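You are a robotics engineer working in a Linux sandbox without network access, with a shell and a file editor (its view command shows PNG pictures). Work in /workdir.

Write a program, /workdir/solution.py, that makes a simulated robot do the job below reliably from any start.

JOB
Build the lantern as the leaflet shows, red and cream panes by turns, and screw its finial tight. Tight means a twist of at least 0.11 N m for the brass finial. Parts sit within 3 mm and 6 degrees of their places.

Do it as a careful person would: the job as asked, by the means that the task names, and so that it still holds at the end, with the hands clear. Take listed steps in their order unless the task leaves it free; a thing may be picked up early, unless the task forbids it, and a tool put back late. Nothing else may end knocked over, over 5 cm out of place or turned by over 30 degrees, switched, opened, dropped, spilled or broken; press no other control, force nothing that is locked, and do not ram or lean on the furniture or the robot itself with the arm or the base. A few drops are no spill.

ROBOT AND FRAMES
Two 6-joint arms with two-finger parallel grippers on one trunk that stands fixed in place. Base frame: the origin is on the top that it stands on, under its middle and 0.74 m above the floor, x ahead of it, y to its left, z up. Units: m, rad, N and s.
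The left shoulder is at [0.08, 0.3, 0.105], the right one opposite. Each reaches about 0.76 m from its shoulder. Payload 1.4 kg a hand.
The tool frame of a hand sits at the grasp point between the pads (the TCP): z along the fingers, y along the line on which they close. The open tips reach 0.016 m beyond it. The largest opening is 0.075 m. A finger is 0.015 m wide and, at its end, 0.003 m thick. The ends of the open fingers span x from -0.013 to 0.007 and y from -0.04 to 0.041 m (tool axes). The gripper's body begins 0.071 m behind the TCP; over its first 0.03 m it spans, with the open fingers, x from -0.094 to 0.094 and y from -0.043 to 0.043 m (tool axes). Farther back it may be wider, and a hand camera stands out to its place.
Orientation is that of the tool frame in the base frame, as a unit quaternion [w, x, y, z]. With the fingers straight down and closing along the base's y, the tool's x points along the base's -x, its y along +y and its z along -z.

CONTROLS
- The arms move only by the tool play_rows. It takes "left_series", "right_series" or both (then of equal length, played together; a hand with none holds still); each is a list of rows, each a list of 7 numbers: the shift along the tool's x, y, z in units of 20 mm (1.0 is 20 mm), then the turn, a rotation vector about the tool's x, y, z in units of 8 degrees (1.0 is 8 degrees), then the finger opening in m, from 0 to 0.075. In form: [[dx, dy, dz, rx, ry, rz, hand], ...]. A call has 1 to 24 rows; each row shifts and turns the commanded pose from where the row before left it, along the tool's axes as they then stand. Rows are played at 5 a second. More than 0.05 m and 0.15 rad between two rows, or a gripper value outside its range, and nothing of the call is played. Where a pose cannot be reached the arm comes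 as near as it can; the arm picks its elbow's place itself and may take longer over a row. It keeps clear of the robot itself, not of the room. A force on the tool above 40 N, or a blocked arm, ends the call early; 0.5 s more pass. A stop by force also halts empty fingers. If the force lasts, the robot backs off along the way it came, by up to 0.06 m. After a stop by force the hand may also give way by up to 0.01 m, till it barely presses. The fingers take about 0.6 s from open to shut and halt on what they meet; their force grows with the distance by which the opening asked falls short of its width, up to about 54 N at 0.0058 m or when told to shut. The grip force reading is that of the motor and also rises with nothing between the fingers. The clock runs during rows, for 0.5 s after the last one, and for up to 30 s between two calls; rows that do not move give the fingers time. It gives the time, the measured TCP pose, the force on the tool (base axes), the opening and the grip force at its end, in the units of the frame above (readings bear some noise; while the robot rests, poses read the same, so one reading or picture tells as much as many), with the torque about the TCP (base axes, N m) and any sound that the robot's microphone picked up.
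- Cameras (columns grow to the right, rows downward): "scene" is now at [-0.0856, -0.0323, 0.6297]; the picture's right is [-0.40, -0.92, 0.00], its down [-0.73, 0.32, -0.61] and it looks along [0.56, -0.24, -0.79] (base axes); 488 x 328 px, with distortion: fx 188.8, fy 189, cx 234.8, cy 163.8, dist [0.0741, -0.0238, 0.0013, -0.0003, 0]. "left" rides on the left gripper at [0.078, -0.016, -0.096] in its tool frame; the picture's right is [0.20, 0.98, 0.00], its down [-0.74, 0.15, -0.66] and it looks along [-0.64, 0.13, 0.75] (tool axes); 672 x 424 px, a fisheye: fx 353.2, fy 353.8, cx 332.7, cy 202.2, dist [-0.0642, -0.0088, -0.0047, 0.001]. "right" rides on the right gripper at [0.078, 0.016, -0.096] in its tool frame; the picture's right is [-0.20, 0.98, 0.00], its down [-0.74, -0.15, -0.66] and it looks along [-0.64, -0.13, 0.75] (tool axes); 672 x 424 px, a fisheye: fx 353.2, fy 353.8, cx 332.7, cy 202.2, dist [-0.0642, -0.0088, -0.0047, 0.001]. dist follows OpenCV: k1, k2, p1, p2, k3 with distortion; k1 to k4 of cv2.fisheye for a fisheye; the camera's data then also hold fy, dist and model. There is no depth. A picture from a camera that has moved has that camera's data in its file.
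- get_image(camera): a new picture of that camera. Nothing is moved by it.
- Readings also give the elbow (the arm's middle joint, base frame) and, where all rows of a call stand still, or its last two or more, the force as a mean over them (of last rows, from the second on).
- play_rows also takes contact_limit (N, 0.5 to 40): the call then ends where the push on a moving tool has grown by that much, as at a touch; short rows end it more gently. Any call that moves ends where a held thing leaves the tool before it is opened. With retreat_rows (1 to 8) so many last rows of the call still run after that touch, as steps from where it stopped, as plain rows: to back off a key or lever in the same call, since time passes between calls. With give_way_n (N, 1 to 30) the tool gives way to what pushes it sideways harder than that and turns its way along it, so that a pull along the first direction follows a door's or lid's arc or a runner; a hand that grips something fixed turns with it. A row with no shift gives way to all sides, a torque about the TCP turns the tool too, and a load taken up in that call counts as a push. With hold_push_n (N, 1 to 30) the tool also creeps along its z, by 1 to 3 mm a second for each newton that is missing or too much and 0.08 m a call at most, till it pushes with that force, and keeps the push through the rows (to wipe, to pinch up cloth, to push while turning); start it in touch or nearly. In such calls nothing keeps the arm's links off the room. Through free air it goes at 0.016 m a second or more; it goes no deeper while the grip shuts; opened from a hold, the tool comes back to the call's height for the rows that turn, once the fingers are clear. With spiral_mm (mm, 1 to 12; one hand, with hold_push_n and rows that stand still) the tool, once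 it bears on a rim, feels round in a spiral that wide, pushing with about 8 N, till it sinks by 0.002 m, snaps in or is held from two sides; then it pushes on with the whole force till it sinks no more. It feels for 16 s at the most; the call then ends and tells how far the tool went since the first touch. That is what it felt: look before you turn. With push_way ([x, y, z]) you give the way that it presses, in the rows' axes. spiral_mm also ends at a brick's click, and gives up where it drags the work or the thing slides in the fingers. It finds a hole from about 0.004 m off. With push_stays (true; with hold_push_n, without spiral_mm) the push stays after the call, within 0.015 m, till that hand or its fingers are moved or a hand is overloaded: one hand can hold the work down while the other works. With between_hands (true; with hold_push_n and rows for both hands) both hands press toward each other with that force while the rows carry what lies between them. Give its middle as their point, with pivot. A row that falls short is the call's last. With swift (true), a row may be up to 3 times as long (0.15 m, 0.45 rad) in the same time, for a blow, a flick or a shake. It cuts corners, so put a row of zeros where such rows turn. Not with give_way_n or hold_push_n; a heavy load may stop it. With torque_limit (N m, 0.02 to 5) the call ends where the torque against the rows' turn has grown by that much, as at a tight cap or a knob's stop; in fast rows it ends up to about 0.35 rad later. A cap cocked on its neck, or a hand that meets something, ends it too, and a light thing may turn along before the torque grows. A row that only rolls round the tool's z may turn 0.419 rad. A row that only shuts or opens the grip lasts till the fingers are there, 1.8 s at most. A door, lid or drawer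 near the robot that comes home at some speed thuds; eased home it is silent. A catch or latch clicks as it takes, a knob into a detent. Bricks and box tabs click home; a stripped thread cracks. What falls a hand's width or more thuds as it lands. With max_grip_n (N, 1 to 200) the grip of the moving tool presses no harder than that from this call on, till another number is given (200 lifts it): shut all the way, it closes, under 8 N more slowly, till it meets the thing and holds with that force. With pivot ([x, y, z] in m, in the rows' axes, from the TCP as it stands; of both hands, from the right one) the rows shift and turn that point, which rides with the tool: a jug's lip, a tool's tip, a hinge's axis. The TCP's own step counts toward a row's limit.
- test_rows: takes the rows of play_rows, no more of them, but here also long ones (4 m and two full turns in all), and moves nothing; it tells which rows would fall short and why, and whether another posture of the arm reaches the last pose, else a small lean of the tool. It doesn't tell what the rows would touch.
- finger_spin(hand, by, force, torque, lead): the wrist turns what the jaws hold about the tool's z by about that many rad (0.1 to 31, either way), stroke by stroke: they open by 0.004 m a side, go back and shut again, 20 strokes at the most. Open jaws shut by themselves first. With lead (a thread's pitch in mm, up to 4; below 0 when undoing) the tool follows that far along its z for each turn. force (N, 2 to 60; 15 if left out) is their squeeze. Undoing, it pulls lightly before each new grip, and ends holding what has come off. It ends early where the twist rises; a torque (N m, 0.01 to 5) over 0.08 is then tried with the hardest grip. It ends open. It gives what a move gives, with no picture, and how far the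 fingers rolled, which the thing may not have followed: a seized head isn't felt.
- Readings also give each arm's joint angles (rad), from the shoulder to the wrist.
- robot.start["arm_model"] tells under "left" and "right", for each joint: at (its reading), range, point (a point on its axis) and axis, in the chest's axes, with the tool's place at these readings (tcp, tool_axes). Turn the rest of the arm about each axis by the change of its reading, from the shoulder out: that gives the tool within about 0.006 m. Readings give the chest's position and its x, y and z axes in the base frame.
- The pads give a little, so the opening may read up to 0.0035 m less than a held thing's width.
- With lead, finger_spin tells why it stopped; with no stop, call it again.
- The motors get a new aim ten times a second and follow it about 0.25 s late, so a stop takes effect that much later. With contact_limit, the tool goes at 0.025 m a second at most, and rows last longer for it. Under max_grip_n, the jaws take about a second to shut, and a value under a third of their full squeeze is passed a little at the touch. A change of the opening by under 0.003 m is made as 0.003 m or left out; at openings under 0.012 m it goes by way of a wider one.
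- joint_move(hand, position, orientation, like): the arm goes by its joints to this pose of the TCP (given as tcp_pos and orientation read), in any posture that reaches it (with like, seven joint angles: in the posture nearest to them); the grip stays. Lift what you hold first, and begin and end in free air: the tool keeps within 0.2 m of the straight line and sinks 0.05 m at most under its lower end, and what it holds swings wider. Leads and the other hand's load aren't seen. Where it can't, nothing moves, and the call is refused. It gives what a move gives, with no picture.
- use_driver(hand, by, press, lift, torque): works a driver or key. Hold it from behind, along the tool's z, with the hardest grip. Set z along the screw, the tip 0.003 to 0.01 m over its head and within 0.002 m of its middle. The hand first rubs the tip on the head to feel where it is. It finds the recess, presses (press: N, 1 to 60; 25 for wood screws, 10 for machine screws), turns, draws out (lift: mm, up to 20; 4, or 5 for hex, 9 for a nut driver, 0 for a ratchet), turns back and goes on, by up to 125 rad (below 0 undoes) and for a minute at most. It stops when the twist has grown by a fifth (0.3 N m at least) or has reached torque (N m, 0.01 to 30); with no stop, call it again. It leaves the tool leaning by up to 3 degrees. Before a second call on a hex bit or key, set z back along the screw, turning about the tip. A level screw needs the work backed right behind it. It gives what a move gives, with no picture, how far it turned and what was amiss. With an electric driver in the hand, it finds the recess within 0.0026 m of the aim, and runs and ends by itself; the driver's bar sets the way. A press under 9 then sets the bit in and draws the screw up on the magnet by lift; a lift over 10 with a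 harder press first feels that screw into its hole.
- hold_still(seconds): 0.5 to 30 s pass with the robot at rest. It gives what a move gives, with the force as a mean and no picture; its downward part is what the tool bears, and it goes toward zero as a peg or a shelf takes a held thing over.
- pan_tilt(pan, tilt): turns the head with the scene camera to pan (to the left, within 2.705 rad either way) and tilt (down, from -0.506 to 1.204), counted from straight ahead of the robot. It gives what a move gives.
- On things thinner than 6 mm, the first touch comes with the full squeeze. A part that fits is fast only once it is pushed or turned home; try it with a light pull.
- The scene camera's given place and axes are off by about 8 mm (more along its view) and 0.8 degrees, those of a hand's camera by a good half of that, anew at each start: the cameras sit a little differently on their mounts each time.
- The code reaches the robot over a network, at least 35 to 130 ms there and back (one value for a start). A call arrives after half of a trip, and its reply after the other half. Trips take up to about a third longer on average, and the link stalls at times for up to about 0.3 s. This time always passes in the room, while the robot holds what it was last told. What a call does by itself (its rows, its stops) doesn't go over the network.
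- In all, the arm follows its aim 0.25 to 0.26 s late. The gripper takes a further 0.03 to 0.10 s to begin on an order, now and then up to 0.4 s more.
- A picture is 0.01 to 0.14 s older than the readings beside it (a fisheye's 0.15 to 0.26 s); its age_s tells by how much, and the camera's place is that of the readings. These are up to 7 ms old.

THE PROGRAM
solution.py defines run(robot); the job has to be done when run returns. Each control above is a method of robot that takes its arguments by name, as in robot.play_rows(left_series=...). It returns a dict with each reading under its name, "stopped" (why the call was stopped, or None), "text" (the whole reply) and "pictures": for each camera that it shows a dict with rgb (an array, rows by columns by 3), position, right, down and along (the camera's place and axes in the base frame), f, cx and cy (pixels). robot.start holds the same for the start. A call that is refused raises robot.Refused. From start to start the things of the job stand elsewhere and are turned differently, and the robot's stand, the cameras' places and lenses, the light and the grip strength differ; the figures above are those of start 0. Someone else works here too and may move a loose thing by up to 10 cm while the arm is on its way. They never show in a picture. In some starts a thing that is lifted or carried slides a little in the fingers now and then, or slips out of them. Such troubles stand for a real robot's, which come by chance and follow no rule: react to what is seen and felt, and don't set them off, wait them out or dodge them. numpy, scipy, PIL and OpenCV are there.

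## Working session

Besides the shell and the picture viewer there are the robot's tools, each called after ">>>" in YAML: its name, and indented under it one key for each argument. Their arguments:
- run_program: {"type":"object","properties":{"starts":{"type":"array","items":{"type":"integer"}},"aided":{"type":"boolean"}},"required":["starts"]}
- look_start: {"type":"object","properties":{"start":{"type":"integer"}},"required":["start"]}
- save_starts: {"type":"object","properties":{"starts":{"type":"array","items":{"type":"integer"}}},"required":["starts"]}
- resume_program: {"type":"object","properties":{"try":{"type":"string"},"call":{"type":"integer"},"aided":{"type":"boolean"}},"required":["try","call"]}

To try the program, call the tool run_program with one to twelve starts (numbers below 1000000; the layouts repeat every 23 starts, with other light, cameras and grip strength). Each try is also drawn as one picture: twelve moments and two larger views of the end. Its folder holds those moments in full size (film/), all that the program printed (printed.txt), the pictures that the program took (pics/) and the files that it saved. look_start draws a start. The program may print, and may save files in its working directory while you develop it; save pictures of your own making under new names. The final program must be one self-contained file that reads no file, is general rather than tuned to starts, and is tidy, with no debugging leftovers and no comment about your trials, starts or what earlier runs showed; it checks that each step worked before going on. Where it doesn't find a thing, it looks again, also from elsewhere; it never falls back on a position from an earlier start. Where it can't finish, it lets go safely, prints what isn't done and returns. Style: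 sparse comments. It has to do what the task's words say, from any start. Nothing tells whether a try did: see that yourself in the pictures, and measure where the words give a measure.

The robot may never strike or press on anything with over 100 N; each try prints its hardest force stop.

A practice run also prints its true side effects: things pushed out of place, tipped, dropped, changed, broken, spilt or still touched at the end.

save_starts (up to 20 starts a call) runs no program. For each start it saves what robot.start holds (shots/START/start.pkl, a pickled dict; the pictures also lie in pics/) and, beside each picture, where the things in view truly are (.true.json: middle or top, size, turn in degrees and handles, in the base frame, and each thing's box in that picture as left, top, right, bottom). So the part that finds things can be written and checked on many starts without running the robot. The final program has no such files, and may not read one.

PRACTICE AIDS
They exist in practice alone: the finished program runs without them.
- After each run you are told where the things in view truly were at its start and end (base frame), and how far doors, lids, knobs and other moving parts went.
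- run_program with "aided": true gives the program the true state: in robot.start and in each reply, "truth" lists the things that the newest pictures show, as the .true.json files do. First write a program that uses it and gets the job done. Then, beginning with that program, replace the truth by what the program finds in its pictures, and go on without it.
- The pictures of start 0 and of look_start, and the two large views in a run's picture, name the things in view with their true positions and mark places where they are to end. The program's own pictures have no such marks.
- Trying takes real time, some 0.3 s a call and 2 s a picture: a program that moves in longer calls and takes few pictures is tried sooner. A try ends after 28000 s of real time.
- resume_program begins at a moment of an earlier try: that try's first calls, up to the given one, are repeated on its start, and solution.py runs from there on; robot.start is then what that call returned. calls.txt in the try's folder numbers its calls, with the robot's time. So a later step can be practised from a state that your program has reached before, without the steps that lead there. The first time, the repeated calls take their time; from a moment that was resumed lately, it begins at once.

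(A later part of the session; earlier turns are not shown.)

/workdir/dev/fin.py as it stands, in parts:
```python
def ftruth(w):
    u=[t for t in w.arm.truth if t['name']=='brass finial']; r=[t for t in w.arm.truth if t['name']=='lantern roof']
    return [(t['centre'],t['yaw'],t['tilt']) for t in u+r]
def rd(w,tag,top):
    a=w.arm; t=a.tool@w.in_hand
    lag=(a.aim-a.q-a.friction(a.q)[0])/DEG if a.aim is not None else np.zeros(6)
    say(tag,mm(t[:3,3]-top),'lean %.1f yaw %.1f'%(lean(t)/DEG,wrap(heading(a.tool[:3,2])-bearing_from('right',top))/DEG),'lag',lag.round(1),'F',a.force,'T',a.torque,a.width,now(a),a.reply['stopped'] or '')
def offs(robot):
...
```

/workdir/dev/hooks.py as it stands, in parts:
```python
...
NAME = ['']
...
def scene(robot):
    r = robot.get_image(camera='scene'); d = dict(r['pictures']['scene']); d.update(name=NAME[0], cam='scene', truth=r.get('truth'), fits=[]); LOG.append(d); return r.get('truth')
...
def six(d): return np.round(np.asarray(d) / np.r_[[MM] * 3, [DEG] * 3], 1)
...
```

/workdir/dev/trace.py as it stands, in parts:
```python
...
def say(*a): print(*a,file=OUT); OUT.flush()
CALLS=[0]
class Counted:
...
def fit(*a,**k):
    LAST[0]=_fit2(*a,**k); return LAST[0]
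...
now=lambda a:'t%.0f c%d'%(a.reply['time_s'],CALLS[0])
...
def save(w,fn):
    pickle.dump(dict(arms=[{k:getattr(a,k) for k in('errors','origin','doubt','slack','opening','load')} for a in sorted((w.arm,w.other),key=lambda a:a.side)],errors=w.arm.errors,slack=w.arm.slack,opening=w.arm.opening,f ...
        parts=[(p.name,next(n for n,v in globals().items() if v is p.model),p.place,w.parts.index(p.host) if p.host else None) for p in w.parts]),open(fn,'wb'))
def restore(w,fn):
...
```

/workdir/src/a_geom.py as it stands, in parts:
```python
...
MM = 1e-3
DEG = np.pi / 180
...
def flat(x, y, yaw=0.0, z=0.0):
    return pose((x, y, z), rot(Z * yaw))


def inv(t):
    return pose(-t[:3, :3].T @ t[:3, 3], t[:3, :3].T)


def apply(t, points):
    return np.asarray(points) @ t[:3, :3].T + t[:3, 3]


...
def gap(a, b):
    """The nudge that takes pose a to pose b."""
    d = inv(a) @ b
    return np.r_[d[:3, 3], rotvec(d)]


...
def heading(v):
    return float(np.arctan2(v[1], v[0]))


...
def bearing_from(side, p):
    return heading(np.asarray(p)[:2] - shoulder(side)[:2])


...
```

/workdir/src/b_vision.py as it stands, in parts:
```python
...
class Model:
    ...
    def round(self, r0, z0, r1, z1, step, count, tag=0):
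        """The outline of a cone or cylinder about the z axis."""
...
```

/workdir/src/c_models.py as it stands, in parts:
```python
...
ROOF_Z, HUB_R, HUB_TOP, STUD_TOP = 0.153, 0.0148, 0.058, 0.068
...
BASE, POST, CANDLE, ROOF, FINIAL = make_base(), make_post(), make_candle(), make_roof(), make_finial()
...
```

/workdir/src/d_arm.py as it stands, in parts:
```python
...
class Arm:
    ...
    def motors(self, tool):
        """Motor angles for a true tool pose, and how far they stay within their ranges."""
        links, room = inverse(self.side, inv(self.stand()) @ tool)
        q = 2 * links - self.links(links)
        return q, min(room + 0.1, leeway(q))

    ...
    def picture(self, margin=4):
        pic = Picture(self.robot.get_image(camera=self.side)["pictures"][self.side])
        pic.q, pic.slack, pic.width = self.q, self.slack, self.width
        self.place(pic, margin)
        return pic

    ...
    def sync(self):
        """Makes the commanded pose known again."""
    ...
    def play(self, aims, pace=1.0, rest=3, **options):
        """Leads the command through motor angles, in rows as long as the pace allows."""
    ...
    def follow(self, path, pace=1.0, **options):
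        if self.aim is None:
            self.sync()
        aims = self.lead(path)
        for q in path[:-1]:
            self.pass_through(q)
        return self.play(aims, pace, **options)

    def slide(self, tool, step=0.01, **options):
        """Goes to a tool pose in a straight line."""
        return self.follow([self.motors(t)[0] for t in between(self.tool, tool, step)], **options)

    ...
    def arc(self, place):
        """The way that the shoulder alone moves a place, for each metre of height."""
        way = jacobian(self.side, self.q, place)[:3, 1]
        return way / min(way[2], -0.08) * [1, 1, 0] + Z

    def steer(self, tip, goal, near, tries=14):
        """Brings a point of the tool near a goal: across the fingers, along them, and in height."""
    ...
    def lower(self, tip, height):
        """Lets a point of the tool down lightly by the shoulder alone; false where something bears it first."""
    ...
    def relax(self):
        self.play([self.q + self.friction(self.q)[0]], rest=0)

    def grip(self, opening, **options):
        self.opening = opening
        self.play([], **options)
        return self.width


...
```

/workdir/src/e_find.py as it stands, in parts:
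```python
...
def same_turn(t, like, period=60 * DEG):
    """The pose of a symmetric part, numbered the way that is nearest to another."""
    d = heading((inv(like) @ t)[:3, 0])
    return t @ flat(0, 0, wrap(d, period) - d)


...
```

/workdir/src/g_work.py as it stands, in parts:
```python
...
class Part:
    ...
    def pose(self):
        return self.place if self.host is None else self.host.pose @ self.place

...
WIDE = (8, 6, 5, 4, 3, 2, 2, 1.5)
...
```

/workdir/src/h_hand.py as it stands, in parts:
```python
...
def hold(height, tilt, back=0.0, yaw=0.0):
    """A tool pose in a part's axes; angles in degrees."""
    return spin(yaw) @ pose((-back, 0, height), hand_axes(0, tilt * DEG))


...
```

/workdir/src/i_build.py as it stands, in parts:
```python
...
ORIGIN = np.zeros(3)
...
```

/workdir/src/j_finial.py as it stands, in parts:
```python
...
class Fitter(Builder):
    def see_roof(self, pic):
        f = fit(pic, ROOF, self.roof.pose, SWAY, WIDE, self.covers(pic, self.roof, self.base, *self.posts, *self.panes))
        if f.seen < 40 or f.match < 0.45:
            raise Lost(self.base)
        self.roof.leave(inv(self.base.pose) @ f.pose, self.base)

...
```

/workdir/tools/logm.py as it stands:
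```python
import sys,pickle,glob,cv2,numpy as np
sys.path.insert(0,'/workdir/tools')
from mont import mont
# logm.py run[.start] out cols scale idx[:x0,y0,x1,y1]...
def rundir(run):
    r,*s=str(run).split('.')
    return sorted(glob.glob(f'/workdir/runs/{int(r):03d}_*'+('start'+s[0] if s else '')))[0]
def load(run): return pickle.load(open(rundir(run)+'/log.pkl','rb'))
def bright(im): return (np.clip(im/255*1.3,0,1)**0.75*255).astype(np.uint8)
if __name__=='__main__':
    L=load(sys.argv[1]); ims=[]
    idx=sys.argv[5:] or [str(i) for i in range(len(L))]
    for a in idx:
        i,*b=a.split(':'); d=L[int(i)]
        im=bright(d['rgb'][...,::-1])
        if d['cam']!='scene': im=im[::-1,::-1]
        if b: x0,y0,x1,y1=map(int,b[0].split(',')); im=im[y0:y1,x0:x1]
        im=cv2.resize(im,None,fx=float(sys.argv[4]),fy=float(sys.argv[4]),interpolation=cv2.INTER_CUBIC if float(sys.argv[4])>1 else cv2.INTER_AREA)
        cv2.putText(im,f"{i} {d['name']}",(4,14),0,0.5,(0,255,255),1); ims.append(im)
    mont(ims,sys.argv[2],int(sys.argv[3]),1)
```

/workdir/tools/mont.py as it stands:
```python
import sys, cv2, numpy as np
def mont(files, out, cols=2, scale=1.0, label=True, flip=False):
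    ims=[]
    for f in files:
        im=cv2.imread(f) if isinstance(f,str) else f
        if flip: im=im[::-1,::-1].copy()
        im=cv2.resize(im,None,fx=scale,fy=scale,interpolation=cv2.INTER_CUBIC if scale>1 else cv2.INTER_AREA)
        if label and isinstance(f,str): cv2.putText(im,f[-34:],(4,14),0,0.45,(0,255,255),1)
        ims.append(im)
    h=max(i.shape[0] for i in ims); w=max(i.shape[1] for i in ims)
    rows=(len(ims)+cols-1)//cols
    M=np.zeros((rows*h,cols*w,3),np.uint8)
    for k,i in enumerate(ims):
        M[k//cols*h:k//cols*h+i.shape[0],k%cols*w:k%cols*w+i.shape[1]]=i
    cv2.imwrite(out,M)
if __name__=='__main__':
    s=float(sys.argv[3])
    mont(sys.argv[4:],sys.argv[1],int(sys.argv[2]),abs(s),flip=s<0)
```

```bash
cd /workdir && for f in p2 p5 p6 p7 p8 p9; do echo "#### $f"; cat dev/$f.py; done; cat tools/build.sh tools/st.py tools/core.py tools/fits.py
```

```text
#### p2
def probe(robot):
    robot=Counted(robot); w=Builder(robot); NAME[0]='survey'; done=0
    try:
        w.rise(); w.survey()
        for step,*args in w.steps():
            save(w,'state_c%d.pkl'%CALLS[0]); step(*args); done+=1
        save(w,'state_c%d.pkl'%CALLS[0])
    except Exception as e:
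        print('TROUBLE after',done,NAME[0],repr(e)); say(traceback.format_exc()); scene(robot); w.arm.picture()
    print('steps',done,now(w.arm))
#### p5
def ftruth(w):
    u=[t for t in w.arm.truth if t['name']=='brass finial']; r=[t for t in w.arm.truth if t['name']=='lantern roof']
    return [(t['centre'],t['yaw'],t['tilt']) for t in u+r]
def rd(w,tag):
    a=w.arm; top=apply(w.roof.pose,Z*HUB_TOP); t=a.tool@w.in_hand
    lag=(a.aim-a.q-a.friction(a.q)[0])/DEG if a.aim is not None else np.zeros(6)
    say(tag,mm(t[:3,3]-top),'lean %.1f yaw %.1f'%(lean(t)/DEG,wrap(heading(a.tool[:3,2])-bearing_from('right',top))/DEG),'lag',lag.round(1),'F',a.force,'T',a.torque,a.width,now(a),a.reply['stopped'] or '')
def probe(robot):
    robot=Counted(robot); w=Builder(robot); NAME[0]='resume'; a=w.arm
    restore(w,'/workdir/runs/024_start0/state_c700.pkl'); f=w.finial
    try:
        top=apply(w.roof.pose,Z*HUB_TOP); out=bearing_from('right',top)
        def over(y,z):
            h=inv(w.in_hand); top=apply(w.roof.pose,Z*HUB_TOP); return flat(top[0],top[1],out+y*DEG-heading(h[:3,2]),top[2]+z)@h
        a.sync(); a.slide(over(45,.014),pace=.15,rest=0); tip=w.in_hand[:3,3]
        say(a.steer(tip,top+Z*.013,[.5*MM,.5*MM,1.5*MM])); a.play([],rest=2); pic=a.picture(); w.see_lantern(pic); top=apply(w.roof.pose,Z*HUB_TOP)
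        say(a.steer(tip,top+Z*.01+.003*a.arc(top),[.5*MM,.5*MM,1.5*MM])); rd(w,'aimed')
        say(a.lower(tip,top[2]-.002)); rd(w,'lowered'); a.play([],rest=2); a.picture(); say(ftruth(w))
        z=apply(a.tool,tip)[2]-top[2]
        for y in range(30,-50,-15):
            a.follow([a.motors(over(y+k,z-.002))[0] for k in (10,5,0)],pace=.4,rest=2); rd(w,'turn %d'%y)
        a.picture(); say(ftruth(w))
        save(w,'state_c%d.pkl'%CALLS[0])
        a.relax(); a.grip(.038,rest=5); a.picture(); say(ftruth(w)); rd(w,'open')
        save(w,'state_c%d.pkl'%CALLS[0])
    except Exception as e:
        print('TROUBLE',NAME[0],repr(e)); say(traceback.format_exc()); scene(robot); w.arm.picture()
    print(now(w.arm))
#### p6
def probe(robot):
    robot=Counted(robot); w=Builder(robot); NAME[0]='resume'; a=w.arm
    restore(w,'/workdir/runs/025_start0/state_c735.pkl'); f=w.finial; w.held=None
    try:
        roof=w.roof.pose@spin(-11); out=bearing_from('right',roof[:3,3]); gapz=.0065; g=hold(.016,48,.006); w.in_hand=inv(g)
        both=Model().include(ROOF,np.eye(4))
        def over(y,z=0):
            top=apply(roof,Z*HUB_TOP); return flat(top[0],top[1],out+y*DEG,top[2]+gapz+z)@g
        say(offs(robot)); a.sync()
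        for n in range(40):
            a.opening=.042; a.follow([a.motors(over(y))[0] for y in range(-45,56,10)],pace=.8)
            pic=a.picture(); r=fit(pic,ROOF,roof,np.r_[3*MM,3*MM,MM,.5*DEG,.5*DEG,3*DEG],WIDE); roof=r.pose
            ff=fit(pic,FINIAL,roof@pose(Z*(HUB_TOP+gapz)),np.r_[.5*MM,.5*MM,2*MM,.3*DEG,.3*DEG,.1*DEG],WIDE); gp=(inv(roof)@ff.pose)[2,3]-HUB_TOP; gapz=max(gp,0)
            say(n,'roof %.2f'%r.match,six(gap(w.roof.pose,roof)),'gap %.2f %.2f'%(gp/MM,ff.match),ftruth(w))
            if n%3==0: a.sync()
            a.steer(ORIGIN,over(55)[:3,3],[MM,1.5*MM,1.5*MM]); a.grip(0,max_grip_n=20,rest=5)
            save(w,'state_c%d.pkl'%CALLS[0])
            a.follow([a.motors(over(y))[0] for y in range(50,-46,-5)],pace=.6,rest=1); rd(w,'   end',apply(roof,Z*HUB_TOP))
            a.relax(); a.grip(.042,rest=3)
            if n%4==3: say(offs(robot))
            if gp<.0004: break
        say(offs(robot))
    except Exception as e:
        print('TROUBLE',NAME[0],repr(e)); say(traceback.format_exc()); scene(robot); w.arm.picture()
    print(now(w.arm))
#### p7
def probe(robot):
    robot=Counted(robot); w=Builder(robot); NAME[0]='resume'; a=w.arm
    restore(w,'/workdir/runs/021_start0/state_c104.pkl'); a.opening=0.0
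    def T():
        a.play([],rest=2); a.picture(); return [(t['name'],t['centre'],t['tilt']) for t in a.truth if t['name'] in('lantern base','lantern post') and t['centre'][1]<-.1]
    a.sync(); show(a,'start'); print(T())
    down=(a.tool[:3,:3].T@-Z).tolist()
    for F in (12,28):
        a.play([],rest=24,hold_push_n=F,push_way=down); show(a,'pushed %d'%F)
    a.sync(); print(T())
    a.slide(shifted(a.tool,Z*.008),pace=.1,step=.002); show(a,'pulled'); print(T())
#### p8
def probe(robot):
    robot=Counted(robot); w=Builder(robot); NAME[0]='left'; a=w.arm
    restore(w,'/workdir/runs/022_start0/state_c660.pkl'); w.fixed=w.fixed[:-1]; keep=list(w.fixed)
    L=Arm(robot,'left')
    try:
        w.fixed=keep+L.bulk(.04); w.open_to(OPEN); w.travel(reaching('right',.24,-25,.2,0,15))
        w.fixed=keep+a.bulk(.02); w.arm=L; L.play([],rest=2); L.picture(18)
        for roll in(-90,90):
            for back in(.11,.07):
                w.travel(pinch(w,1,roll,back)); L.picture(18)
            w.travel(pinch(w,1,roll,.11))
        scene(robot); w.arm=a; w.fixed=keep
    except Exception as e:
        print('TROUBLE',NAME[0],repr(e)); say(traceback.format_exc()); scene(robot); w.arm.picture()
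    print(now(w.arm))
#### p9
def probe(robot):
    robot=Counted(robot); w=Fitter(robot); NAME[0]='left'; a=w.arm; L=w.other
    restore(w,'/workdir/runs/022_start0/state_c660.pkl'); f=w.finial
    wrap_method(Arm,'settle',None,lambda a,b,r,t,*x:say(' settled',six(gap(t,a.tool)),now(a)))
    try:
        say(offs(robot)); w.steady_roof(); say('origin',six(gap(np.eye(4),L.origin)),(L.errors[:6]/DEG).round(1),six(L.errors[MOUNT]),L.width,L.reply['left_grip_force'],L.force,L.torque); L.picture(); say(offs(robot))
        save(w,'state_c%d.pkl'%CALLS[0])
        p=apply(f.pose,Z*.014); out=bearing_from('right',p)
        target=lying(p,out-80*DEG,FINIAL_R,.014)
        holds=[(0,hold(.014,90,.008)@spin(s)) for s in (0,180)]
        w.take(f,w.best_hold(f,target,holds)); w.set_down(target); w.see(f)
        w.take(f,w.best_hold(f,w.base.pose@pose(Z*(ROOF_Z+HUB_TOP))))
        top=apply(w.roof.pose,Z*HUB_TOP); out=bearing_from('right',top)
        h=inv(w.in_hand); yaw=heading(h[:3,2])
        w.travel(flat(top[0],top[1],out+45*DEG-yaw,top[2]+.022)@h); pic=a.picture(); w.see_roof(pic); w.see_held(pic); say(ftruth(w),six(gap(pose(Z*ROOF_Z),w.roof.place)))
        save(w,'state_c%d.pkl'%CALLS[0])
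    except Exception as e:
        print('TROUBLE',NAME[0],repr(e)); say(traceback.format_exc()); scene(robot); w.arm.picture()
    print(now(w.arm))
#!/bin/bash
cd /workdir
if [ -z "$1" ]; then cat src/[a-z]_*.py > solution.py; else cat src/[a-y]_*.py dev/hooks.py "${@/#/dev/}" > solution.py; fi
python3 -m py_compile solution.py
from core import *
def state(fn):
    d=pickle.load(open(fn,'rb')); w=Builder.__new__(Builder); w.arm=offline_arm(); w.robot=None
    w.arm.errors,w.arm.slack,w.arm.opening,w.fixed,w.in_hand=d['errors'],d['slack'],d['opening'],d['fixed'],d['in_hand']
    w.arm.doubt=0.0; w.other=offline_arm('left'); w.other.q=w.other.motors(reaching('left',.24,40,.225,0,19))[0]
    if 'arms' in d:
        for a,v in zip((w.other,w.arm),d['arms']): a.__dict__.update(v)
    else: w.fixed=w.fixed[:-1]
    w.parts=[Part(n,globals()[m],t) for n,m,t,h in d['parts']]
    for p,(n,m,t,h) in zip(w.parts,d['parts']): p.host=None if h is None else w.parts[h]
    one=lambda n:[p for p in w.parts if p.name==n]
    w.base,w.roof,w.candle,w.finial=(one(n)[0] for n in('base','roof','candle','finial')); w.posts,w.panes=one('post'),one('pane')
    w.held=None if d['held'] is None else w.parts[d['held']]; return w
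def why(room,q):
    t,p,_=chain(room.arm.side,room.arm.links(q)); hand=moved_balls(room.balls,room.stand@t); p=apply(room.stand,p)
    b=np.vstack([hand,strung(p[1],p[2],8,.034)[2:],strung(p[2],p[3],8,.036),strung(p[3],p[4],3,.04)])
    d=np.maximum.reduceat(room.planes[:,:3]@b[:,:3].T-room.planes[:,3:],room.firsts)-b[:,3]; i,j=np.unravel_index(d.argmin(),d.shape)
    return 'solid %d ball %d/%d %s at %s d %.4f own %.4f'%(i,j,len(hand),room.balls[j] if j<len(hand) else '',b[j],d.min(),min(beside(hand,p[1],p[2]),beside(hand,p[0]*[1,1,0],p[0]+.02*Z))-.046)
import sys,glob,pickle
sys.path.insert(0,'/workdir/tools')
for _f in sorted(glob.glob('/workdir/src/[a-y]_*.py')): exec(compile(open(_f).read(),_f,'exec'))
from logm import load,bright,rundir
from mont import mont
np.set_printoptions(precision=4,suppress=True,linewidth=190)
def draw(pic,items,scale=2,crop=True,text='',pad=12):
    im=cv2.resize(bright(pic.rgb[...,::-1]),None,fx=scale,fy=scale,interpolation=cv2.INTER_CUBIC); allu=[]
    cs,_=cv2.findContours(cv2.resize(pic.blind,None,fx=scale,fy=scale,interpolation=cv2.INTER_NEAREST),cv2.RETR_LIST,cv2.CHAIN_APPROX_NONE); cv2.drawContours(im,cs,-1,(255,100,0),1)
    for it in items:
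        if isinstance(it,Fit): u=pic.project(apply(it.pose,it.marks[:,:3])); h=it.hits
        else:
            mk=outline(pic,it[0],it[1]); u=pic.project(apply(it[1],mk[:,:3])); h=np.full(len(u),2)
        allu.append(u)
        for q,k in zip(u,h):
            x,y=np.rint((q+0.5)*scale-0.5).astype(int); cv2.circle(im,(int(x),int(y)),1 if scale>1.5 else 0,[(255,0,255),(0,255,0),(255,255,0)][int(k)],-1)
    if crop and len(allu) and len(np.vstack(allu)):
        u=np.vstack(allu); a=np.maximum((u.min(0)-pad)*scale,0).astype(int); b=((u.max(0)+pad)*scale).astype(int); im=im[a[1]:b[1],a[0]:b[0]]
    im=np.ascontiguousarray(im[::-1,::-1] if pic.fisheye else im)
    cv2.putText(im,text,(3,12),0,0.42,(0,255,255),1); return im
def tr(d,name): return [t for t in d['truth'] if t['name']==name]
class _R: pass
def offline_arm(side='right'):
    r=_R(); r.start={side+'_joint angles':[0,.4,0,1.3,1.3,1.5,0],side+'_contact_force':[0]*3,side+'_torque':[0]*3,side+'_gripper_width':.075}
    return Arm(r,side)
def picof(a,d,margin=5,own=False):
    if own: a.errors=d['errors']; a.origin=d.get('origin',np.eye(4))
    pic=Picture(d); pic.q,pic.slack,pic.width=d['q'],d.get('slack',0),d['g']; pic.d=d; a.place(pic,margin); return pic
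import sys; sys.path.insert(0,'/workdir/tools')
from core import *
# fits.py run out cols scale idx[:x0,y0,x1,y1]...   draws logged fits
L=load(sys.argv[1]); a=offline_arm(); ims=[]; sc=float(sys.argv[4])
for arg in sys.argv[5:]:
    i,*b=arg.split(':'); d=L[int(i)]
    if d['cam']=='scene': im=cv2.resize(bright(d['rgb'][...,::-1]),None,fx=sc,fy=sc,interpolation=cv2.INTER_CUBIC)
    else:
        p=picof(offline_arm(d["cam"]),d,4,own=True); fs=[]; last={}
        for f in d.get('fits',[]): last[(f['model'],)+tuple((f['guess'][:2,3]/.02).round())]=f
        for f in last.values(): fs.append(Fit(f['pose'],0,0,f['match'],f['seen'],f['marks'].astype(float),f['hits']))
        im=draw(p,fs,sc,False)
    if b: x0,y0,x1,y1=(int(int(v)*sc) for v in b[0].split(',')); im=np.ascontiguousarray(im[y0:y1,x0:x1])
    cv2.putText(im,f"{i} {d['name']} "+' '.join('%s %.2f/%d'%(f['model'],f['match'],f['seen']) for f in d.get('fits',[])[-2:]),(3,13),0,.45,(0,255,255),1); ims.append(im)
mont(ims,sys.argv[2],int(sys.argv[3]),1)
```

```bash
cd /workdir && cat runs/029_start0/trace.txt; ls runs/029_start0; tail -30 runs/029_start0/printed.txt; ls runs
```

```text
base [0.324, -0.198] -158.0 | po5 [0 0 0] 0 | po4 [0 1 0] 0 | pa4 [1 1 0] 0 | po0 [0 0 0] 0 | pa5 [0 1 0] 0 | roof [  0.   0. 187.] yaw 0 tilt 0
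 settled [-0.5  2.3  0.6 -0.3 -0.2 -0.2] t869 c674
 settled [-0.2  2.8 -0.4 -0.3 -0.  -0. ] t874 c678
origin [-37.2  -0.7  -1.    0.1  -0.3   0.8] [-0.  -0.3 -1.2 -2.3 -0.8  2.2] [ 0.1  0.1 -0.9  0.   0.2 -0.1] 0.0049 54.2 [ 1.  -0.4 -0.7] [-0.13  0.07  0.02]
base [0.324, -0.198] -158.0 | po5 [0 0 0] 0 | pa2 [0 0 0] 0 | po4 [0 1 0] 0 | pa4 [1 1 0] 0 | po0 [0 0 0] 0 | pa1 [0 0 0] 0 | po1 [0 0 0] 0 | pa0 [ 0 -1  0] 0 | po2 [-1  0  0] 0 | pa5 [0 1 0] 0 | roof [  0.   0. 188.] yaw 0 tilt 1
TAKE finial [ 346.5 -464.4] tilt 90 h 0.014 t849 c683
  see 9 [-0.2 -0.8 -1.4 -0.4  0.4  0. ] 0.85/66 true-est [12.6  1.4  0.5] tilt 90/90.6
  see 10 [-0.3  0.1  0.4  0.9  0.1 -0. ] 0.73/64 true-est [12.9  1.2  0.2] tilt 90/90.8
  held 11 [-0.2 -0.5  0.   0.   0.1 -0. ] 0.73/30 used true-est [13.7  1.8 -0.8] tilt 90/90.3
  taken  0.0237 26.2
  see 12 [-1.1  0.  -0.2  1.  -0.2  0. ] 0.73/67 true-est [13.2  2.4 -0.9] tilt 90/89.7
TAKE finial [ 336.6 -451.4] tilt 58 h 0.017 t905 c704
  see 13 [ 1.  -0.6 -0.6 -0.4 -1.4 -0. ] 0.81/74 true-est [13.4  1.6 -0.4] tilt 90/88.2
  see 14 [-0.1 -0.2  0.2 -0.1 -0.5 -0. ] 0.75/73 true-est [13.6  1.7 -0.8] tilt 90/87.7
  held 15 [ 0.2  0.2  0.3 -0.   0.2  0. ] 0.56/43 used true-est [13.4  2.  -1. ] tilt 90/88.1
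  taken  0.0237 26.2
  held 16 [ 0.5  0.3 -0.4  0.   0.2  0. ] 0.55/47 used true-est [12.3 -0.1  0. ] tilt 2/0.7
[([0.321, -0.2, 0.251], -135.0, 2), ([0.322, -0.198, 0.188], -98.0, 1)] [  1.5   1.7   1.3   1.   -0.3 -59.9]
calls.txt
film
film.png
log.pkl
pics
printed.txt
rec.pkl
solution.py
state_c683.pkl
state_c720.pkl
trace.txt
t935 c720
004_start0
005_start0
006_start0
006_start3
007_start0
008_start0
009_start0
010_start0
010_start11
010_start15
010_start16
010_start17
010_start2
011_start16
012_start0
013_start16
014_start16
015_start0
016_start0
017_start0
018_start0
019_start0
020_start0
021_start0
022_start0
023_start0
024_start0
025_start0
026_start0
027_start0
028_start0
029_start0
```

View /workdir/view/a.png

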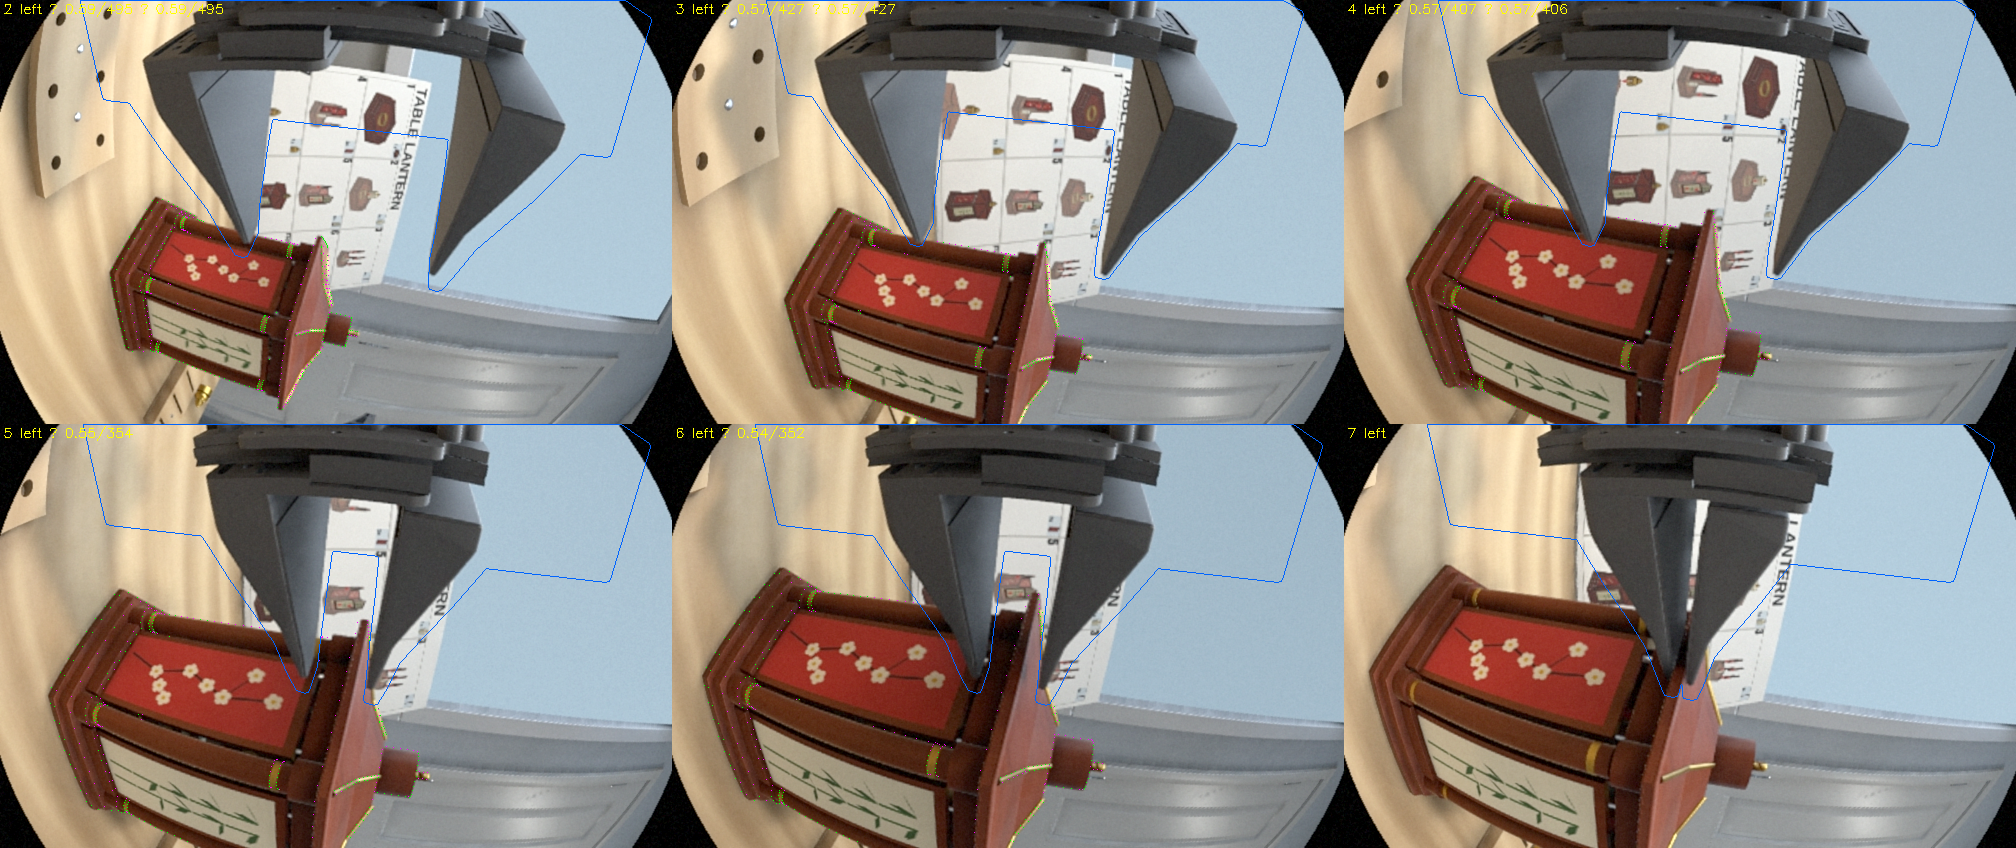

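```bash
cd /workdir && cat > dev/p10.py <<'EOF'
def probe(robot):
    robot=Counted(robot); w=Fitter(robot); NAME[0]='screw'; a=w.arm; L=w.other
    restore(w,'/workdir/runs/029_start0/state_c720.pkl'); f=w.finial
    try:
        top=apply(w.roof.pose,Z*HUB_TOP); out=bearing_from('right',top)
        def over(y,z):
            h=inv(w.in_hand); top=apply(w.roof.pose,Z*HUB_TOP); return flat(top[0],top[1],out+y*DEG-heading(h[:3,2]),top[2]+z)@h
        a.sync(); a.slide(over(45,.014),pace=.15,rest=0); tip=w.in_hand[:3,3]
        say(a.steer(tip,top+Z*.013,[.5*MM,.5*MM,1.5*MM])); a.play([],rest=2); pic=a.picture(); w.see_roof(pic); top=apply(w.roof.pose,Z*HUB_TOP)
        say(a.steer(tip,top+Z*.01+.003*a.arc(top),[.5*MM,.5*MM,1.5*MM])); rd(w,'aimed',top)
        say(a.lower(tip,top[2]+.007)); rd(w,'lowered',top); a.play([],rest=2); a.picture(); say(ftruth(w))
        a.follow([a.motors(over(y,.0055))[0] for y in range(45,-20,-5)],pace=.4,rest=2); rd(w,'turned',top)
        a.picture(); say(ftruth(w))
        a.relax(); a.grip(.040,rest=5); a.picture(); say(ftruth(w)); rd(w,'open',top); w.held=None
        gapz=.0065; g=hold(.020,44,.005); w.in_hand=inv(g)
        def over(y,z=0):
            top=apply(w.roof.pose,Z*HUB_TOP); return flat(top[0],top[1],out+y*DEG,top[2]+gapz+z)@g
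        say(offs(robot)); a.sync()
        for n in range(40):
            a.opening=.042; a.follow([a.motors(over(y))[0] for y in range(-45 if n else -15,56,10)],pace=.8)
            pic=a.picture(); w.see_roof(pic); roof=w.roof.pose
            ff=fit(pic,FINIAL,roof@pose(Z*(HUB_TOP+gapz)),np.r_[.5*MM,.5*MM,2*MM,.3*DEG,.3*DEG,.1*DEG],WIDE); gp=(inv(roof)@ff.pose)[2,3]-HUB_TOP; gapz=max(gp,0)
            say(n,six(gap(pose(Z*ROOF_Z),same_turn(w.roof.place,np.eye(4)))),'gap %.2f %.2f'%(gp/MM,ff.match),ftruth(w))
            if n%3==0: a.sync()
            a.steer(ORIGIN,over(55)[:3,3],[MM,1.5*MM,1.5*MM]); a.grip(0,max_grip_n=20,rest=5)
            save(w,'state_c%d.pkl'%CALLS[0]); say('c',CALLS[0])
            a.follow([a.motors(over(y))[0] for y in range(50,-46,-5)],pace=.6,rest=1); rd(w,'   end',apply(roof,Z*HUB_TOP))
            a.relax(); a.grip(.042,rest=3)
            if n%6==5: say(offs(robot))
            if gp<.0007: break
        say(offs(robot)); save(w,'state_c%d.pkl'%CALLS[0])
    except Exception as e:
        print('TROUBLE',NAME[0],repr(e)); say(traceback.format_exc()); scene(robot); w.arm.picture()
    print(now(w.arm))
EOF
tools/build.sh trace.py fin.py p10.py
```

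```text
(no output)
```

>>> resume_program:
  try: "029_start0"
  call: 720
  aided: true

```text
start 0: the program ran to its end; ended at 1464 s after 230 calls; force stops 0; side effects: ln roof is still touched; picture: runs/030_start0/film.png
truly, at the start (base frame, m): lantern base middle [0.372, -0.174, 0.016], turned 179.0 degrees; electric candle middle [0.133, -0.448, 0.033], turned -54.0 degrees; lantern post middle [0.207, 0.069, 0.075], turned -90.0 degrees; red silk pane middle [0.227, -0.382, 0.069], turned -90.0 degrees; lantern post middle [0.207, 0.023, 0.075], turned -90.0 degrees; cream silk pane middle [0.362, -0.382, 0.069], turned -90.0 degrees; lantern post middle [0.207, -0.023, 0.075], turned -90.0 degrees; red silk pane middle [0.272, -0.382, 0.069], turned -90.0 degrees; lantern post middle [0.253, 0.069, 0.075], turned -90.0 degrees; cream silk pane middle [0.407, -0.382, 0.069], turned -90.0 degrees; lantern post middle [0.253, 0.023, 0.075], turned -90.0 degrees; red silk pane middle [0.317, -0.382, 0.069], turned -90.0 degrees; lantern post middle [0.253, -0.023, 0.075], turned -90.0 degrees; cream silk pane middle [0.452, -0.382, 0.069], turned -90.0 degrees; lantern roof middle [0.37, 0.024, 0.034], turned -95.0 degrees; brass finial middle [0.34, -0.464, 0.012], turned -85.0 degrees
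truly, at the end (base frame, m): lantern base middle [0.323, -0.198, 0.016], turned -158.0 degrees; electric candle middle [0.323, -0.198, 0.051], turned 88.0 degrees; lantern post middle [0.265, -0.154, 0.092], turned -128.0 degrees; lantern post middle [0.332, -0.127, 0.092], turned -128.0 degrees; red silk pane middle [0.299, -0.14, 0.084], turned 22.0 degrees; lantern post middle [0.255, -0.225, 0.092], turned -124.0 degrees; cream silk pane middle [0.261, -0.19, 0.084], turned 82.0 degrees; lantern roof middle [0.32, -0.199, 0.189], turned -98.0 degrees; brass finial middle [0.32, -0.2, 0.233], turned -48.0 degrees; model table middle [0.25, 0.168, 0.012], turned -90.0 degrees; lantern leaflet middle [0.632, -0.193, 0.133], turned -89.0 degrees; model cushion middle [0.415, 0.168, 0.007], turned -90.0 degrees; model armrest middle [0.255, 0.238, 0.02], turned 0.0 degrees; model bolster middle [0.38, 0.236, 0.008], turned -90.0 degrees; model armrest middle [0.255, 0.284, 0.02], turned 0.0 degrees; model bolster middle [0.38, 0.286, 0.008], turned -90.0 degrees
t1464 c950
```

```bash
cd /workdir && cat runs/030_start0/trace.txt | cut -c1-260
```

```text
True
True
aimed [-1.7  0.2 12.7] lean 0.6 yaw 44.9 lag [ 0.  -0.  -0.   0.5  0.   0. ] F [ 0.1  0.4 -1. ] T [ 0.04 -0.04  0.02] 0.0237 t946 c733 
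False
lowered [-0.   0.4  9.6] lean 1.0 yaw 45.4 lag [ 0.   1.4 -0.   0.1  0.1  0. ] F [-2.1 -0.4  1.6] T [-0.05  0.05 -0.04] 0.0237 t948 c736 
[([0.322, -0.199, 0.243], -135.0, 2), ([0.323, -0.198, 0.188], -98.0, 1)]
turned [1.9 3.6 9.6] lean 1.1 yaw -13.7 lag [ 0.3  1.  -0.7  2.3  1.4  1. ] F [-0.4 -1.1 -1.5] T [ 0.   -0.03  0.04] 0.0237 t956 c740 
[([0.323, -0.195, 0.243], 166.0, 1), ([0.324, -0.198, 0.188], -97.0, 1)]
[([0.318, -0.187, 0.239], 168.0, 27), ([0.324, -0.198, 0.188], -98.0, 1)]
open [2.1 3.7 9.8] lean 1.2 yaw -13.7 lag [0.  0.  0.  0.1 0.1 0.1] F [-0.6 -0.9 -0.5] T [-0.02  0.   -0.01] 0.0395 t959 c744 
base [0.324, -0.198] -158.0 | po5 [0 0 0] 0 | pa2 [0 0 0] 0 | po4 [1 1 0] 0 | pa3 [0 2 0] 0 | pa4 [1 1 0] 0 | po0 [0 0 0] 0 | po1 [0 0 0] 0 | pa0 [-1 -1  0] 0 | po2 [-1  0  0] 0 | pa5 [0 1 0] 0 | roof [  0.   0. 188.] yaw 0 tilt 1
0 [ 0.6  0.8  1.4  0.7 -0.8  0.6] gap 5.02 0.12 [([0.312, -0.199, 0.237], -125.0, 35), ([0.324, -0.198, 0.188], -98.0, 1)]
c 755
   end [0.4 0.3 4.9] lean 0.3 yaw -44.5 lag [ 0.4  0.8 -0.8  0.9  1.   1.3] F [-0.7 -2.1 -2.8] T [0.04 0.05 0.05] 0.0237 t982 c757 
1 [ 0.3  1.3  1.1  0.8 -0.8  0.5] gap 5.82 0.62 [([0.323, -0.199, 0.239], 133.0, 1), ([0.323, -0.198, 0.188], -98.0, 1)]
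c 763
   end [0.7 0.  5.4] lean 0.3 yaw -45.0 lag [ 0.1  0.7 -0.9  0.9  0.4  0.8] F [-0.4 -2.3 -1.9] T [0.08 0.09 0.07] 0.0237 t1004 c765 
2 [ 0.6  1.2  1.5  0.6 -0.8  0.6] gap 5.52 0.60 [([0.323, -0.199, 0.239], 43.0, 1), ([0.323, -0.198, 0.188], -98.0, 1)]
c 771
   end [ 0.3 -0.2  5.3] lean 0.7 yaw -45.3 lag [ 0.2  0.4 -0.5  0.4  0.5  1. ] F [ 0. -2. -3.] T [-0.02  0.    0.05] 0.0237 t1025 c773 
3 [ 0.5  1.4  1.5  0.6 -0.9  0.4] gap 5.33 0.62 [([0.323, -0.199, 0.238], -48.0, 1), ([0.323, -0.198, 0.188], -98.0, 1)]
c 780
   end [ 1.3 -1.6  4.7] lean 0.6 yaw -45.6 lag [ 0.4  0.5 -0.7  0.6  0.3  0.9] F [-0.6 -2.1 -2.4] T [ 0.03 -0.02  0.06] 0.0237 t1047 c782 
4 [-0.   3.3  1.5  0.7 -1.   0.2] gap 4.99 0.61 [([0.321, -0.199, 0.238], -138.0, 1), ([0.321, -0.198, 0.189], -98.0, 1)]
c 789
   end [ 0.5 -0.7  4.6] lean 0.4 yaw -45.3 lag [ 0.1  0.7 -1.   0.8  0.2  0.7] F [ 0.  -2.6 -1.6] T [0.04 0.05 0.09] 0.0237 t1069 c791 
5 [-1.   3.6  2.2  0.6 -1.  -0.2] gap 4.81 0.62 [([0.32, -0.199, 0.238], 132.0, 1), ([0.32, -0.199, 0.189], -98.0, 1)]
c 796
   end [ 0.5 -0.8  4.2] lean 0.7 yaw -45.4 lag [ 0.2  0.4 -0.7  0.5  0.3  0.9] F [-0.2 -2.7 -3.2] T [ 0.02 -0.02  0.02] 0.0237 t1091 c798 
base [0.324, -0.198] -158.0 | po5 [2 2 0] 2 | po4 [-1  3  0] 2 | pa4 [1 1 0] 0 | po0 [ 3 -1  0] 2 | pa1 [ 0 -1  0] 0 | po1 [ 0 -3  0] 2 | pa0 [-1 -1  0] 0 | po2 [-2 -1  0] 2 | pa5 [0 1 0] 0 | roof [  5.  -1. 189.] yaw 0 tilt 1
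6 [-1.3  4.9  2.   0.6 -1.  -0.3] gap 4.59 0.51 [([0.319, -0.2, 0.238], 42.0, 1), ([0.319, -0.199, 0.189], -98.0, 1)]
c 807
   end [1.4 0.8 4.6] lean 0.0 yaw -44.5 lag [ 0.4  0.7 -0.8  1.2  0.8  1.3] F [-0.4 -2.2 -1.6] T [0.   0.06 0.06] 0.0237 t1114 c809 
7 [-0.2  3.3  1.6  0.6 -0.9  0.3] gap 4.42 0.68 [([0.321, -0.2, 0.237], -47.0, 1), ([0.321, -0.199, 0.189], -98.0, 1)]
c 816
   end [ 1.9 -1.4  5.4] lean 0.7 yaw -45.1 lag [ 0.3  1.  -1.   1.2 -0.   1.1] F [-0.4 -1.8 -1.2] T [0.01 0.13 0.07] 0.0237 t1136 c818 
8 [-0.1  4.1  1.3  0.7 -0.9  0.3] gap 4.26 0.65 [([0.32, -0.2, 0.237], -138.0, 1), ([0.32, -0.199, 0.189], -98.0, 1)]
c 824
   end [ 1.6 -0.8  4.2] lean 0.9 yaw -45.8 lag [ 0.1  0.3 -0.6  0.6 -0.1  0.8] F [ 0.2 -2.1 -0.3] T [0.07 0.04 0.08] 0.0237 t1157 c826 
9 [-0.9  4.4  1.8  0.6 -1.   0. ] gap 3.81 0.62 [([0.32, -0.2, 0.237], 132.0, 1), ([0.32, -0.199, 0.189], -98.0, 1)]
c 834
   end [1.4 0.2 4.1] lean 0.2 yaw -44.7 lag [ 0.3  0.7 -0.7  1.   0.6  1.2] F [ 0.2 -2.  -2.2] T [0.05 0.09 0.07] 0.0237 t1180 c836 
10 [-0.4  3.5  1.7  0.5 -1.   0.3] gap 3.67 0.63 [([0.32, -0.2, 0.237], 43.0, 1), ([0.32, -0.199, 0.189], -98.0, 1)]
c 843
   end [ 1.4 -0.4  4. ] lean 0.4 yaw -45.4 lag [ 0.3  0.4 -0.5  0.6  0.3  0.8] F [-0.2 -1.7  0.1] T [ 0.02 -0.05  0.08] 0.0237 t1202 c845 
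11 [ 0.1  2.7  1.8  0.6 -1.   0.5] gap 3.39 0.60 [([0.321, -0.199, 0.236], -48.0, 1), ([0.321, -0.198, 0.189], -98.0, 1)]
c 851
   end [ 0.7 -1.1  2.5] lean 0.5 yaw -45.3 lag [ 0.4  0.7 -1.   0.9  0.5  1.1] F [-0.1 -3.1 -2.2] T [0.   0.06 0.06] 0.0237 t1224 c853 
base [0.323, -0.198] -158.0 | po5 [1 1 0] 1 | po4 [0 1 0] 1 | pa4 [0 1 0] 0 | po0 [1 0 0] 1 | pa1 [0 0 0] 0 | po1 [ 0 -1  0] 1 | pa0 [-1  0  0] 0 | po2 [-1  0  0] 1 | pa5 [0 1 0] 0 | roof [  3.  -0. 189.] yaw 0 tilt 1
12 [-0.6  4.1  1.9  0.6 -1.   0.1] gap 2.98 0.50 [([0.32, -0.2, 0.236], -138.0, 1), ([0.32, -0.199, 0.189], -98.0, 1)]
c 862
   end [1.4 0.1 2.4] lean 0.3 yaw -44.8 lag [ 0.2  0.8 -1.1  1.3  0.4  1.1] F [-1.2 -2.9 -2.8] T [0.06 0.07 0.06] 0.0237 t1247 c864 
13 [-0.   3.8  1.3  0.8 -0.9  0.4] gap 2.95 0.57 [([0.321, -0.199, 0.236], 132.0, 1), ([0.321, -0.199, 0.189], -98.0, 1)]
c 869
   end [ 1.1 -0.7  2.7] lean 0.7 yaw -45.8 lag [ 0.   0.4 -0.7  0.5 -0.2  0.3] F [ 0.4 -3.4 -0.3] T [0.15 0.02 0.03] 0.0237 t1267 c871 
14 [-0.3  4.7  1.2  0.8 -0.9  0.1] gap 2.71 0.60 [([0.32, -0.2, 0.236], 42.0, 1), ([0.32, -0.199, 0.189], -98.0, 1)]
c 877
   end [ 1.5 -0.4  3.2] lean 0.4 yaw -45.4 lag [ 0.3  0.5 -0.6  0.7  0.3  0.9] F [ 0.3 -2.3 -2.9] T [0.03 0.04 0.09] 0.0237 t1288 c879 
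15 [-0.7  3.9  1.8  0.4 -1.   0.2] gap 2.39 0.55 [([0.32, -0.2, 0.235], -47.0, 1), ([0.32, -0.199, 0.189], -98.0, 1)]
c 887
   end [1.5 0.9 2.3] lean 0.0 yaw -44.4 lag [ 0.3  0.8 -0.9  1.3  0.8  1.3] F [-0.3 -1.4 -2.1] T [-0.07  0.06  0.05] 0.0237 t1311 c889 
16 [-0.3  2.5  1.4  0.6 -1.   0.5] gap 2.00 0.63 [([0.322, -0.199, 0.235], -137.0, 1), ([0.322, -0.198, 0.188], -98.0, 1)]
c 896
   end [1.  0.1 2. ] lean 0.3 yaw -44.9 lag [ 0.3  0.6 -0.7  0.8  0.5  1. ] F [-0.2 -0.9 -2.5] T [ 0.02 -0.03  0.1 ] 0.0237 t1333 c898 
17 [-0.3  2.1  1.7  0.8 -1.   0.5] gap 1.76 0.57 [([0.322, -0.199, 0.235], 132.0, 1), ([0.322, -0.198, 0.188], -98.0, 1)]
c 904
   end [0.8 0.1 1.1] lean 0.6 yaw -45.4 lag [ 0.2  0.2 -0.5  0.4  0.4  0.7] F [ 0.3 -2.1  0.3] T [0.01 0.01 0.05] 0.0239 t1354 c906 
base [0.323, -0.198] -158.0 | po5 [1 1 0] 1 | po4 [0 1 0] 1 | pa4 [0 1 0] 0 | po0 [0 0 0] 1 | pa1 [0 0 0] 0 | po1 [0 0 0] 0 | pa0 [-1  0  0] 0 | po2 [-1  0  0] 0 | pa5 [0 1 0] 0 | roof [  2.  -1. 188.] yaw 0 tilt 1
18 [-0.6  2.9  1.5  0.7 -0.9  0.4] gap 1.33 0.52 [([0.321, -0.199, 0.235], 41.0, 1), ([0.321, -0.198, 0.189], -98.0, 1)]
c 915
   end [0.5 0.3 0.3] lean 0.3 yaw -44.5 lag [ 0.4  0.8 -1.   1.1  0.9  1.2] F [-0.4 -2.3 -1.5] T [-0.01  0.04  0.06] 0.0237 t1377 c917 
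19 [-0.4  3.3  1.4  0.8 -1.   0.4] gap 1.25 0.54 [([0.322, -0.199, 0.234], -47.0, 1), ([0.321, -0.198, 0.188], -98.0, 1)]
c 923
   end [1.6 0.5 1.4] lean 0.3 yaw -44.9 lag [ 0.4  0.4 -0.5  0.8  0.7  1.1] F [-0.9 -2.6 -1.2] T [-0.04  0.04  0.08] 0.0237 t1399 c925 
20 [-0.   2.4  1.7  0.7 -1.   0.6] gap 0.89 0.57 [([0.322, -0.199, 0.234], -137.0, 1), ([0.322, -0.198, 0.188], -98.0, 1)]
c 930
   end [ 1.  -0.4  0.7] lean 0.5 yaw -45.1 lag [ 0.2  0.7 -0.9  0.9  0.2  1. ] F [-0.2 -2.1  0.1] T [0.05 0.02 0.05] 0.0237 t1419 c932 
21 [-0.4  3.   1.9  0.6 -1.   0.4] gap 0.77 0.52 [([0.321, -0.199, 0.234], 132.0, 1), ([0.321, -0.199, 0.188], -98.0, 1)]
c 938
   end [ 0.5 -0.6  1.1] lean 0.3 yaw -45.2 lag [ 0.2  0.7 -0.7  0.6  0.3  0.7] F [ 0.2 -1.8 -2.2] T [0.04 0.07 0.09] 0.0237 t1441 c940 
22 [-0.4  4.3  1.3  0.8 -1.   0.4] gap 0.58 0.52 [([0.32, -0.2, 0.234], 42.0, 1), ([0.32, -0.199, 0.189], -98.0, 1)]
c 945
   end [ 2.1 -0.5  0.3] lean 0.6 yaw -45.5 lag [ 0.3  0.4 -0.7  0.9  0.1  0.9] F [ 0.3 -2.5 -1. ] T [ 0.   -0.04  0.09] 0.0237 t1461 c947 
base [0.323, -0.198] -158.0 | po5 [1 1 0] 1 | po4 [0 1 0] 1 | pa4 [0 1 0] 0 | po0 [1 0 0] 1 | pa1 [0 0 0] 0 | po1 [ 0 -1  0] 1 | pa0 [-1 -1  0] 0 | po2 [-1  0  0] 1 | pa5 [0 1 0] 0 | roof [  3.  -0. 189.] yaw 0 tilt 1
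```

```bash
cd /workdir && cat > dev/p11.py <<'EOF'
def probe(robot):
    robot=Counted(robot); w=Fitter(robot); NAME[0]='screw'; a=w.arm; L=w.other
    restore(w,'/workdir/runs/030_start0/state_c950.pkl'); f=w.finial
    try:
        top=apply(w.base.pose,Z*(ROOF_Z+HUB_TOP+.001)); out=bearing_from('right',top)
        g=hold(.020,44,.005); w.in_hand=inv(g)
        def over(y,z=0): return flat(top[0],top[1],out+y*DEG,top[2]+z)@g
        a.sync()
        for n in range(3):
            a.opening=.042; a.follow([a.motors(over(y))[0] for y in range(-45,56,10)],pace=.8)
            a.sync()
            a.steer(ORIGIN,over(55)[:3,3],[MM,1.5*MM,1.5*MM]); a.grip(0,max_grip_n=30,rest=5)
            save(w,'state_c%d.pkl'%CALLS[0]); say('c',CALLS[0])
            for y in range(45,-46,-10):
                a.follow([a.motors(over(y+k))[0] for k in (5,0)],pace=.3,rest=2); a.picture()
                R=a.reply; u=ftruth(w)
                rd(w,'%d'%y,top); say('      fin',u[0][1],u[0][0][2],'roof',u[1][1],'LT',R['left_torque'],R['left_contact_force'],np.round(np.array(R['left_joint angles'])/DEG,2))
                if 'crack' in R['text']: say('CRACK')
            a.relax(); a.grip(.042,rest=3); say(offs(robot))
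    except Exception as e:
        print('TROUBLE',NAME[0],repr(e)); say(traceback.format_exc()); scene(robot); w.arm.picture()
    print(now(w.arm))
EOF
tools/build.sh trace.py fin.py p11.py
```

```text
(no output)
```

>>> resume_program:
  try: "030_start0"
  call: 950
  aided: true

```text
start 0: the program ran to its end; ended at 1570 s after 79 calls; force stops 0; side effects: ln roof is still touched; picture: runs/031_start0/film.png
truly, at the start (base frame, m): lantern base middle [0.372, -0.174, 0.016], turned 179.0 degrees; electric candle middle [0.133, -0.448, 0.033], turned -54.0 degrees; lantern post middle [0.207, 0.069, 0.075], turned -90.0 degrees; red silk pane middle [0.227, -0.382, 0.069], turned -90.0 degrees; lantern post middle [0.207, 0.023, 0.075], turned -90.0 degrees; cream silk pane middle [0.362, -0.382, 0.069], turned -90.0 degrees; lantern post middle [0.207, -0.023, 0.075], turned -90.0 degrees; red silk pane middle [0.272, -0.382, 0.069], turned -90.0 degrees; lantern post middle [0.253, 0.069, 0.075], turned -90.0 degrees; cream silk pane middle [0.407, -0.382, 0.069], turned -90.0 degrees; lantern post middle [0.253, 0.023, 0.075], turned -90.0 degrees; red silk pane middle [0.317, -0.382, 0.069], turned -90.0 degrees; lantern post middle [0.253, -0.023, 0.075], turned -90.0 degrees; cream silk pane middle [0.452, -0.382, 0.069], turned -90.0 degrees; lantern roof middle [0.37, 0.024, 0.034], turned -95.0 degrees; brass finial middle [0.34, -0.464, 0.012], turned -85.0 degrees
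truly, at the end (base frame, m): lantern base middle [0.323, -0.198, 0.016], turned -158.0 degrees; electric candle middle [0.323, -0.198, 0.051], turned 88.0 degrees; lantern post middle [0.264, -0.152, 0.092], turned -128.0 degrees; red silk pane middle [0.387, -0.207, 0.084], turned 82.0 degrees; lantern post middle [0.332, -0.128, 0.092], turned -128.0 degrees; cream silk pane middle [0.361, -0.148, 0.084], turned -39.0 degrees; red silk pane middle [0.299, -0.14, 0.084], turned 22.0 degrees; lantern post middle [0.25, -0.222, 0.092], turned -124.0 degrees; cream silk pane middle [0.341, -0.258, 0.086], turned 22.0 degrees; lantern post middle [0.305, -0.269, 0.092], turned -168.0 degrees; red silk pane middle [0.283, -0.245, 0.085], turned -38.0 degrees; lantern post middle [0.373, -0.246, 0.092], turned -159.0 degrees; cream silk pane middle [0.261, -0.19, 0.084], turned 82.0 degrees; lantern roof middle [0.313, -0.2, 0.189], turned -104.0 degrees; brass finial middle [0.313, -0.2, 0.233], turned -135.0 degrees; model table middle [0.25, 0.168, 0.012], turned -90.0 degrees
t1570 c1029
```

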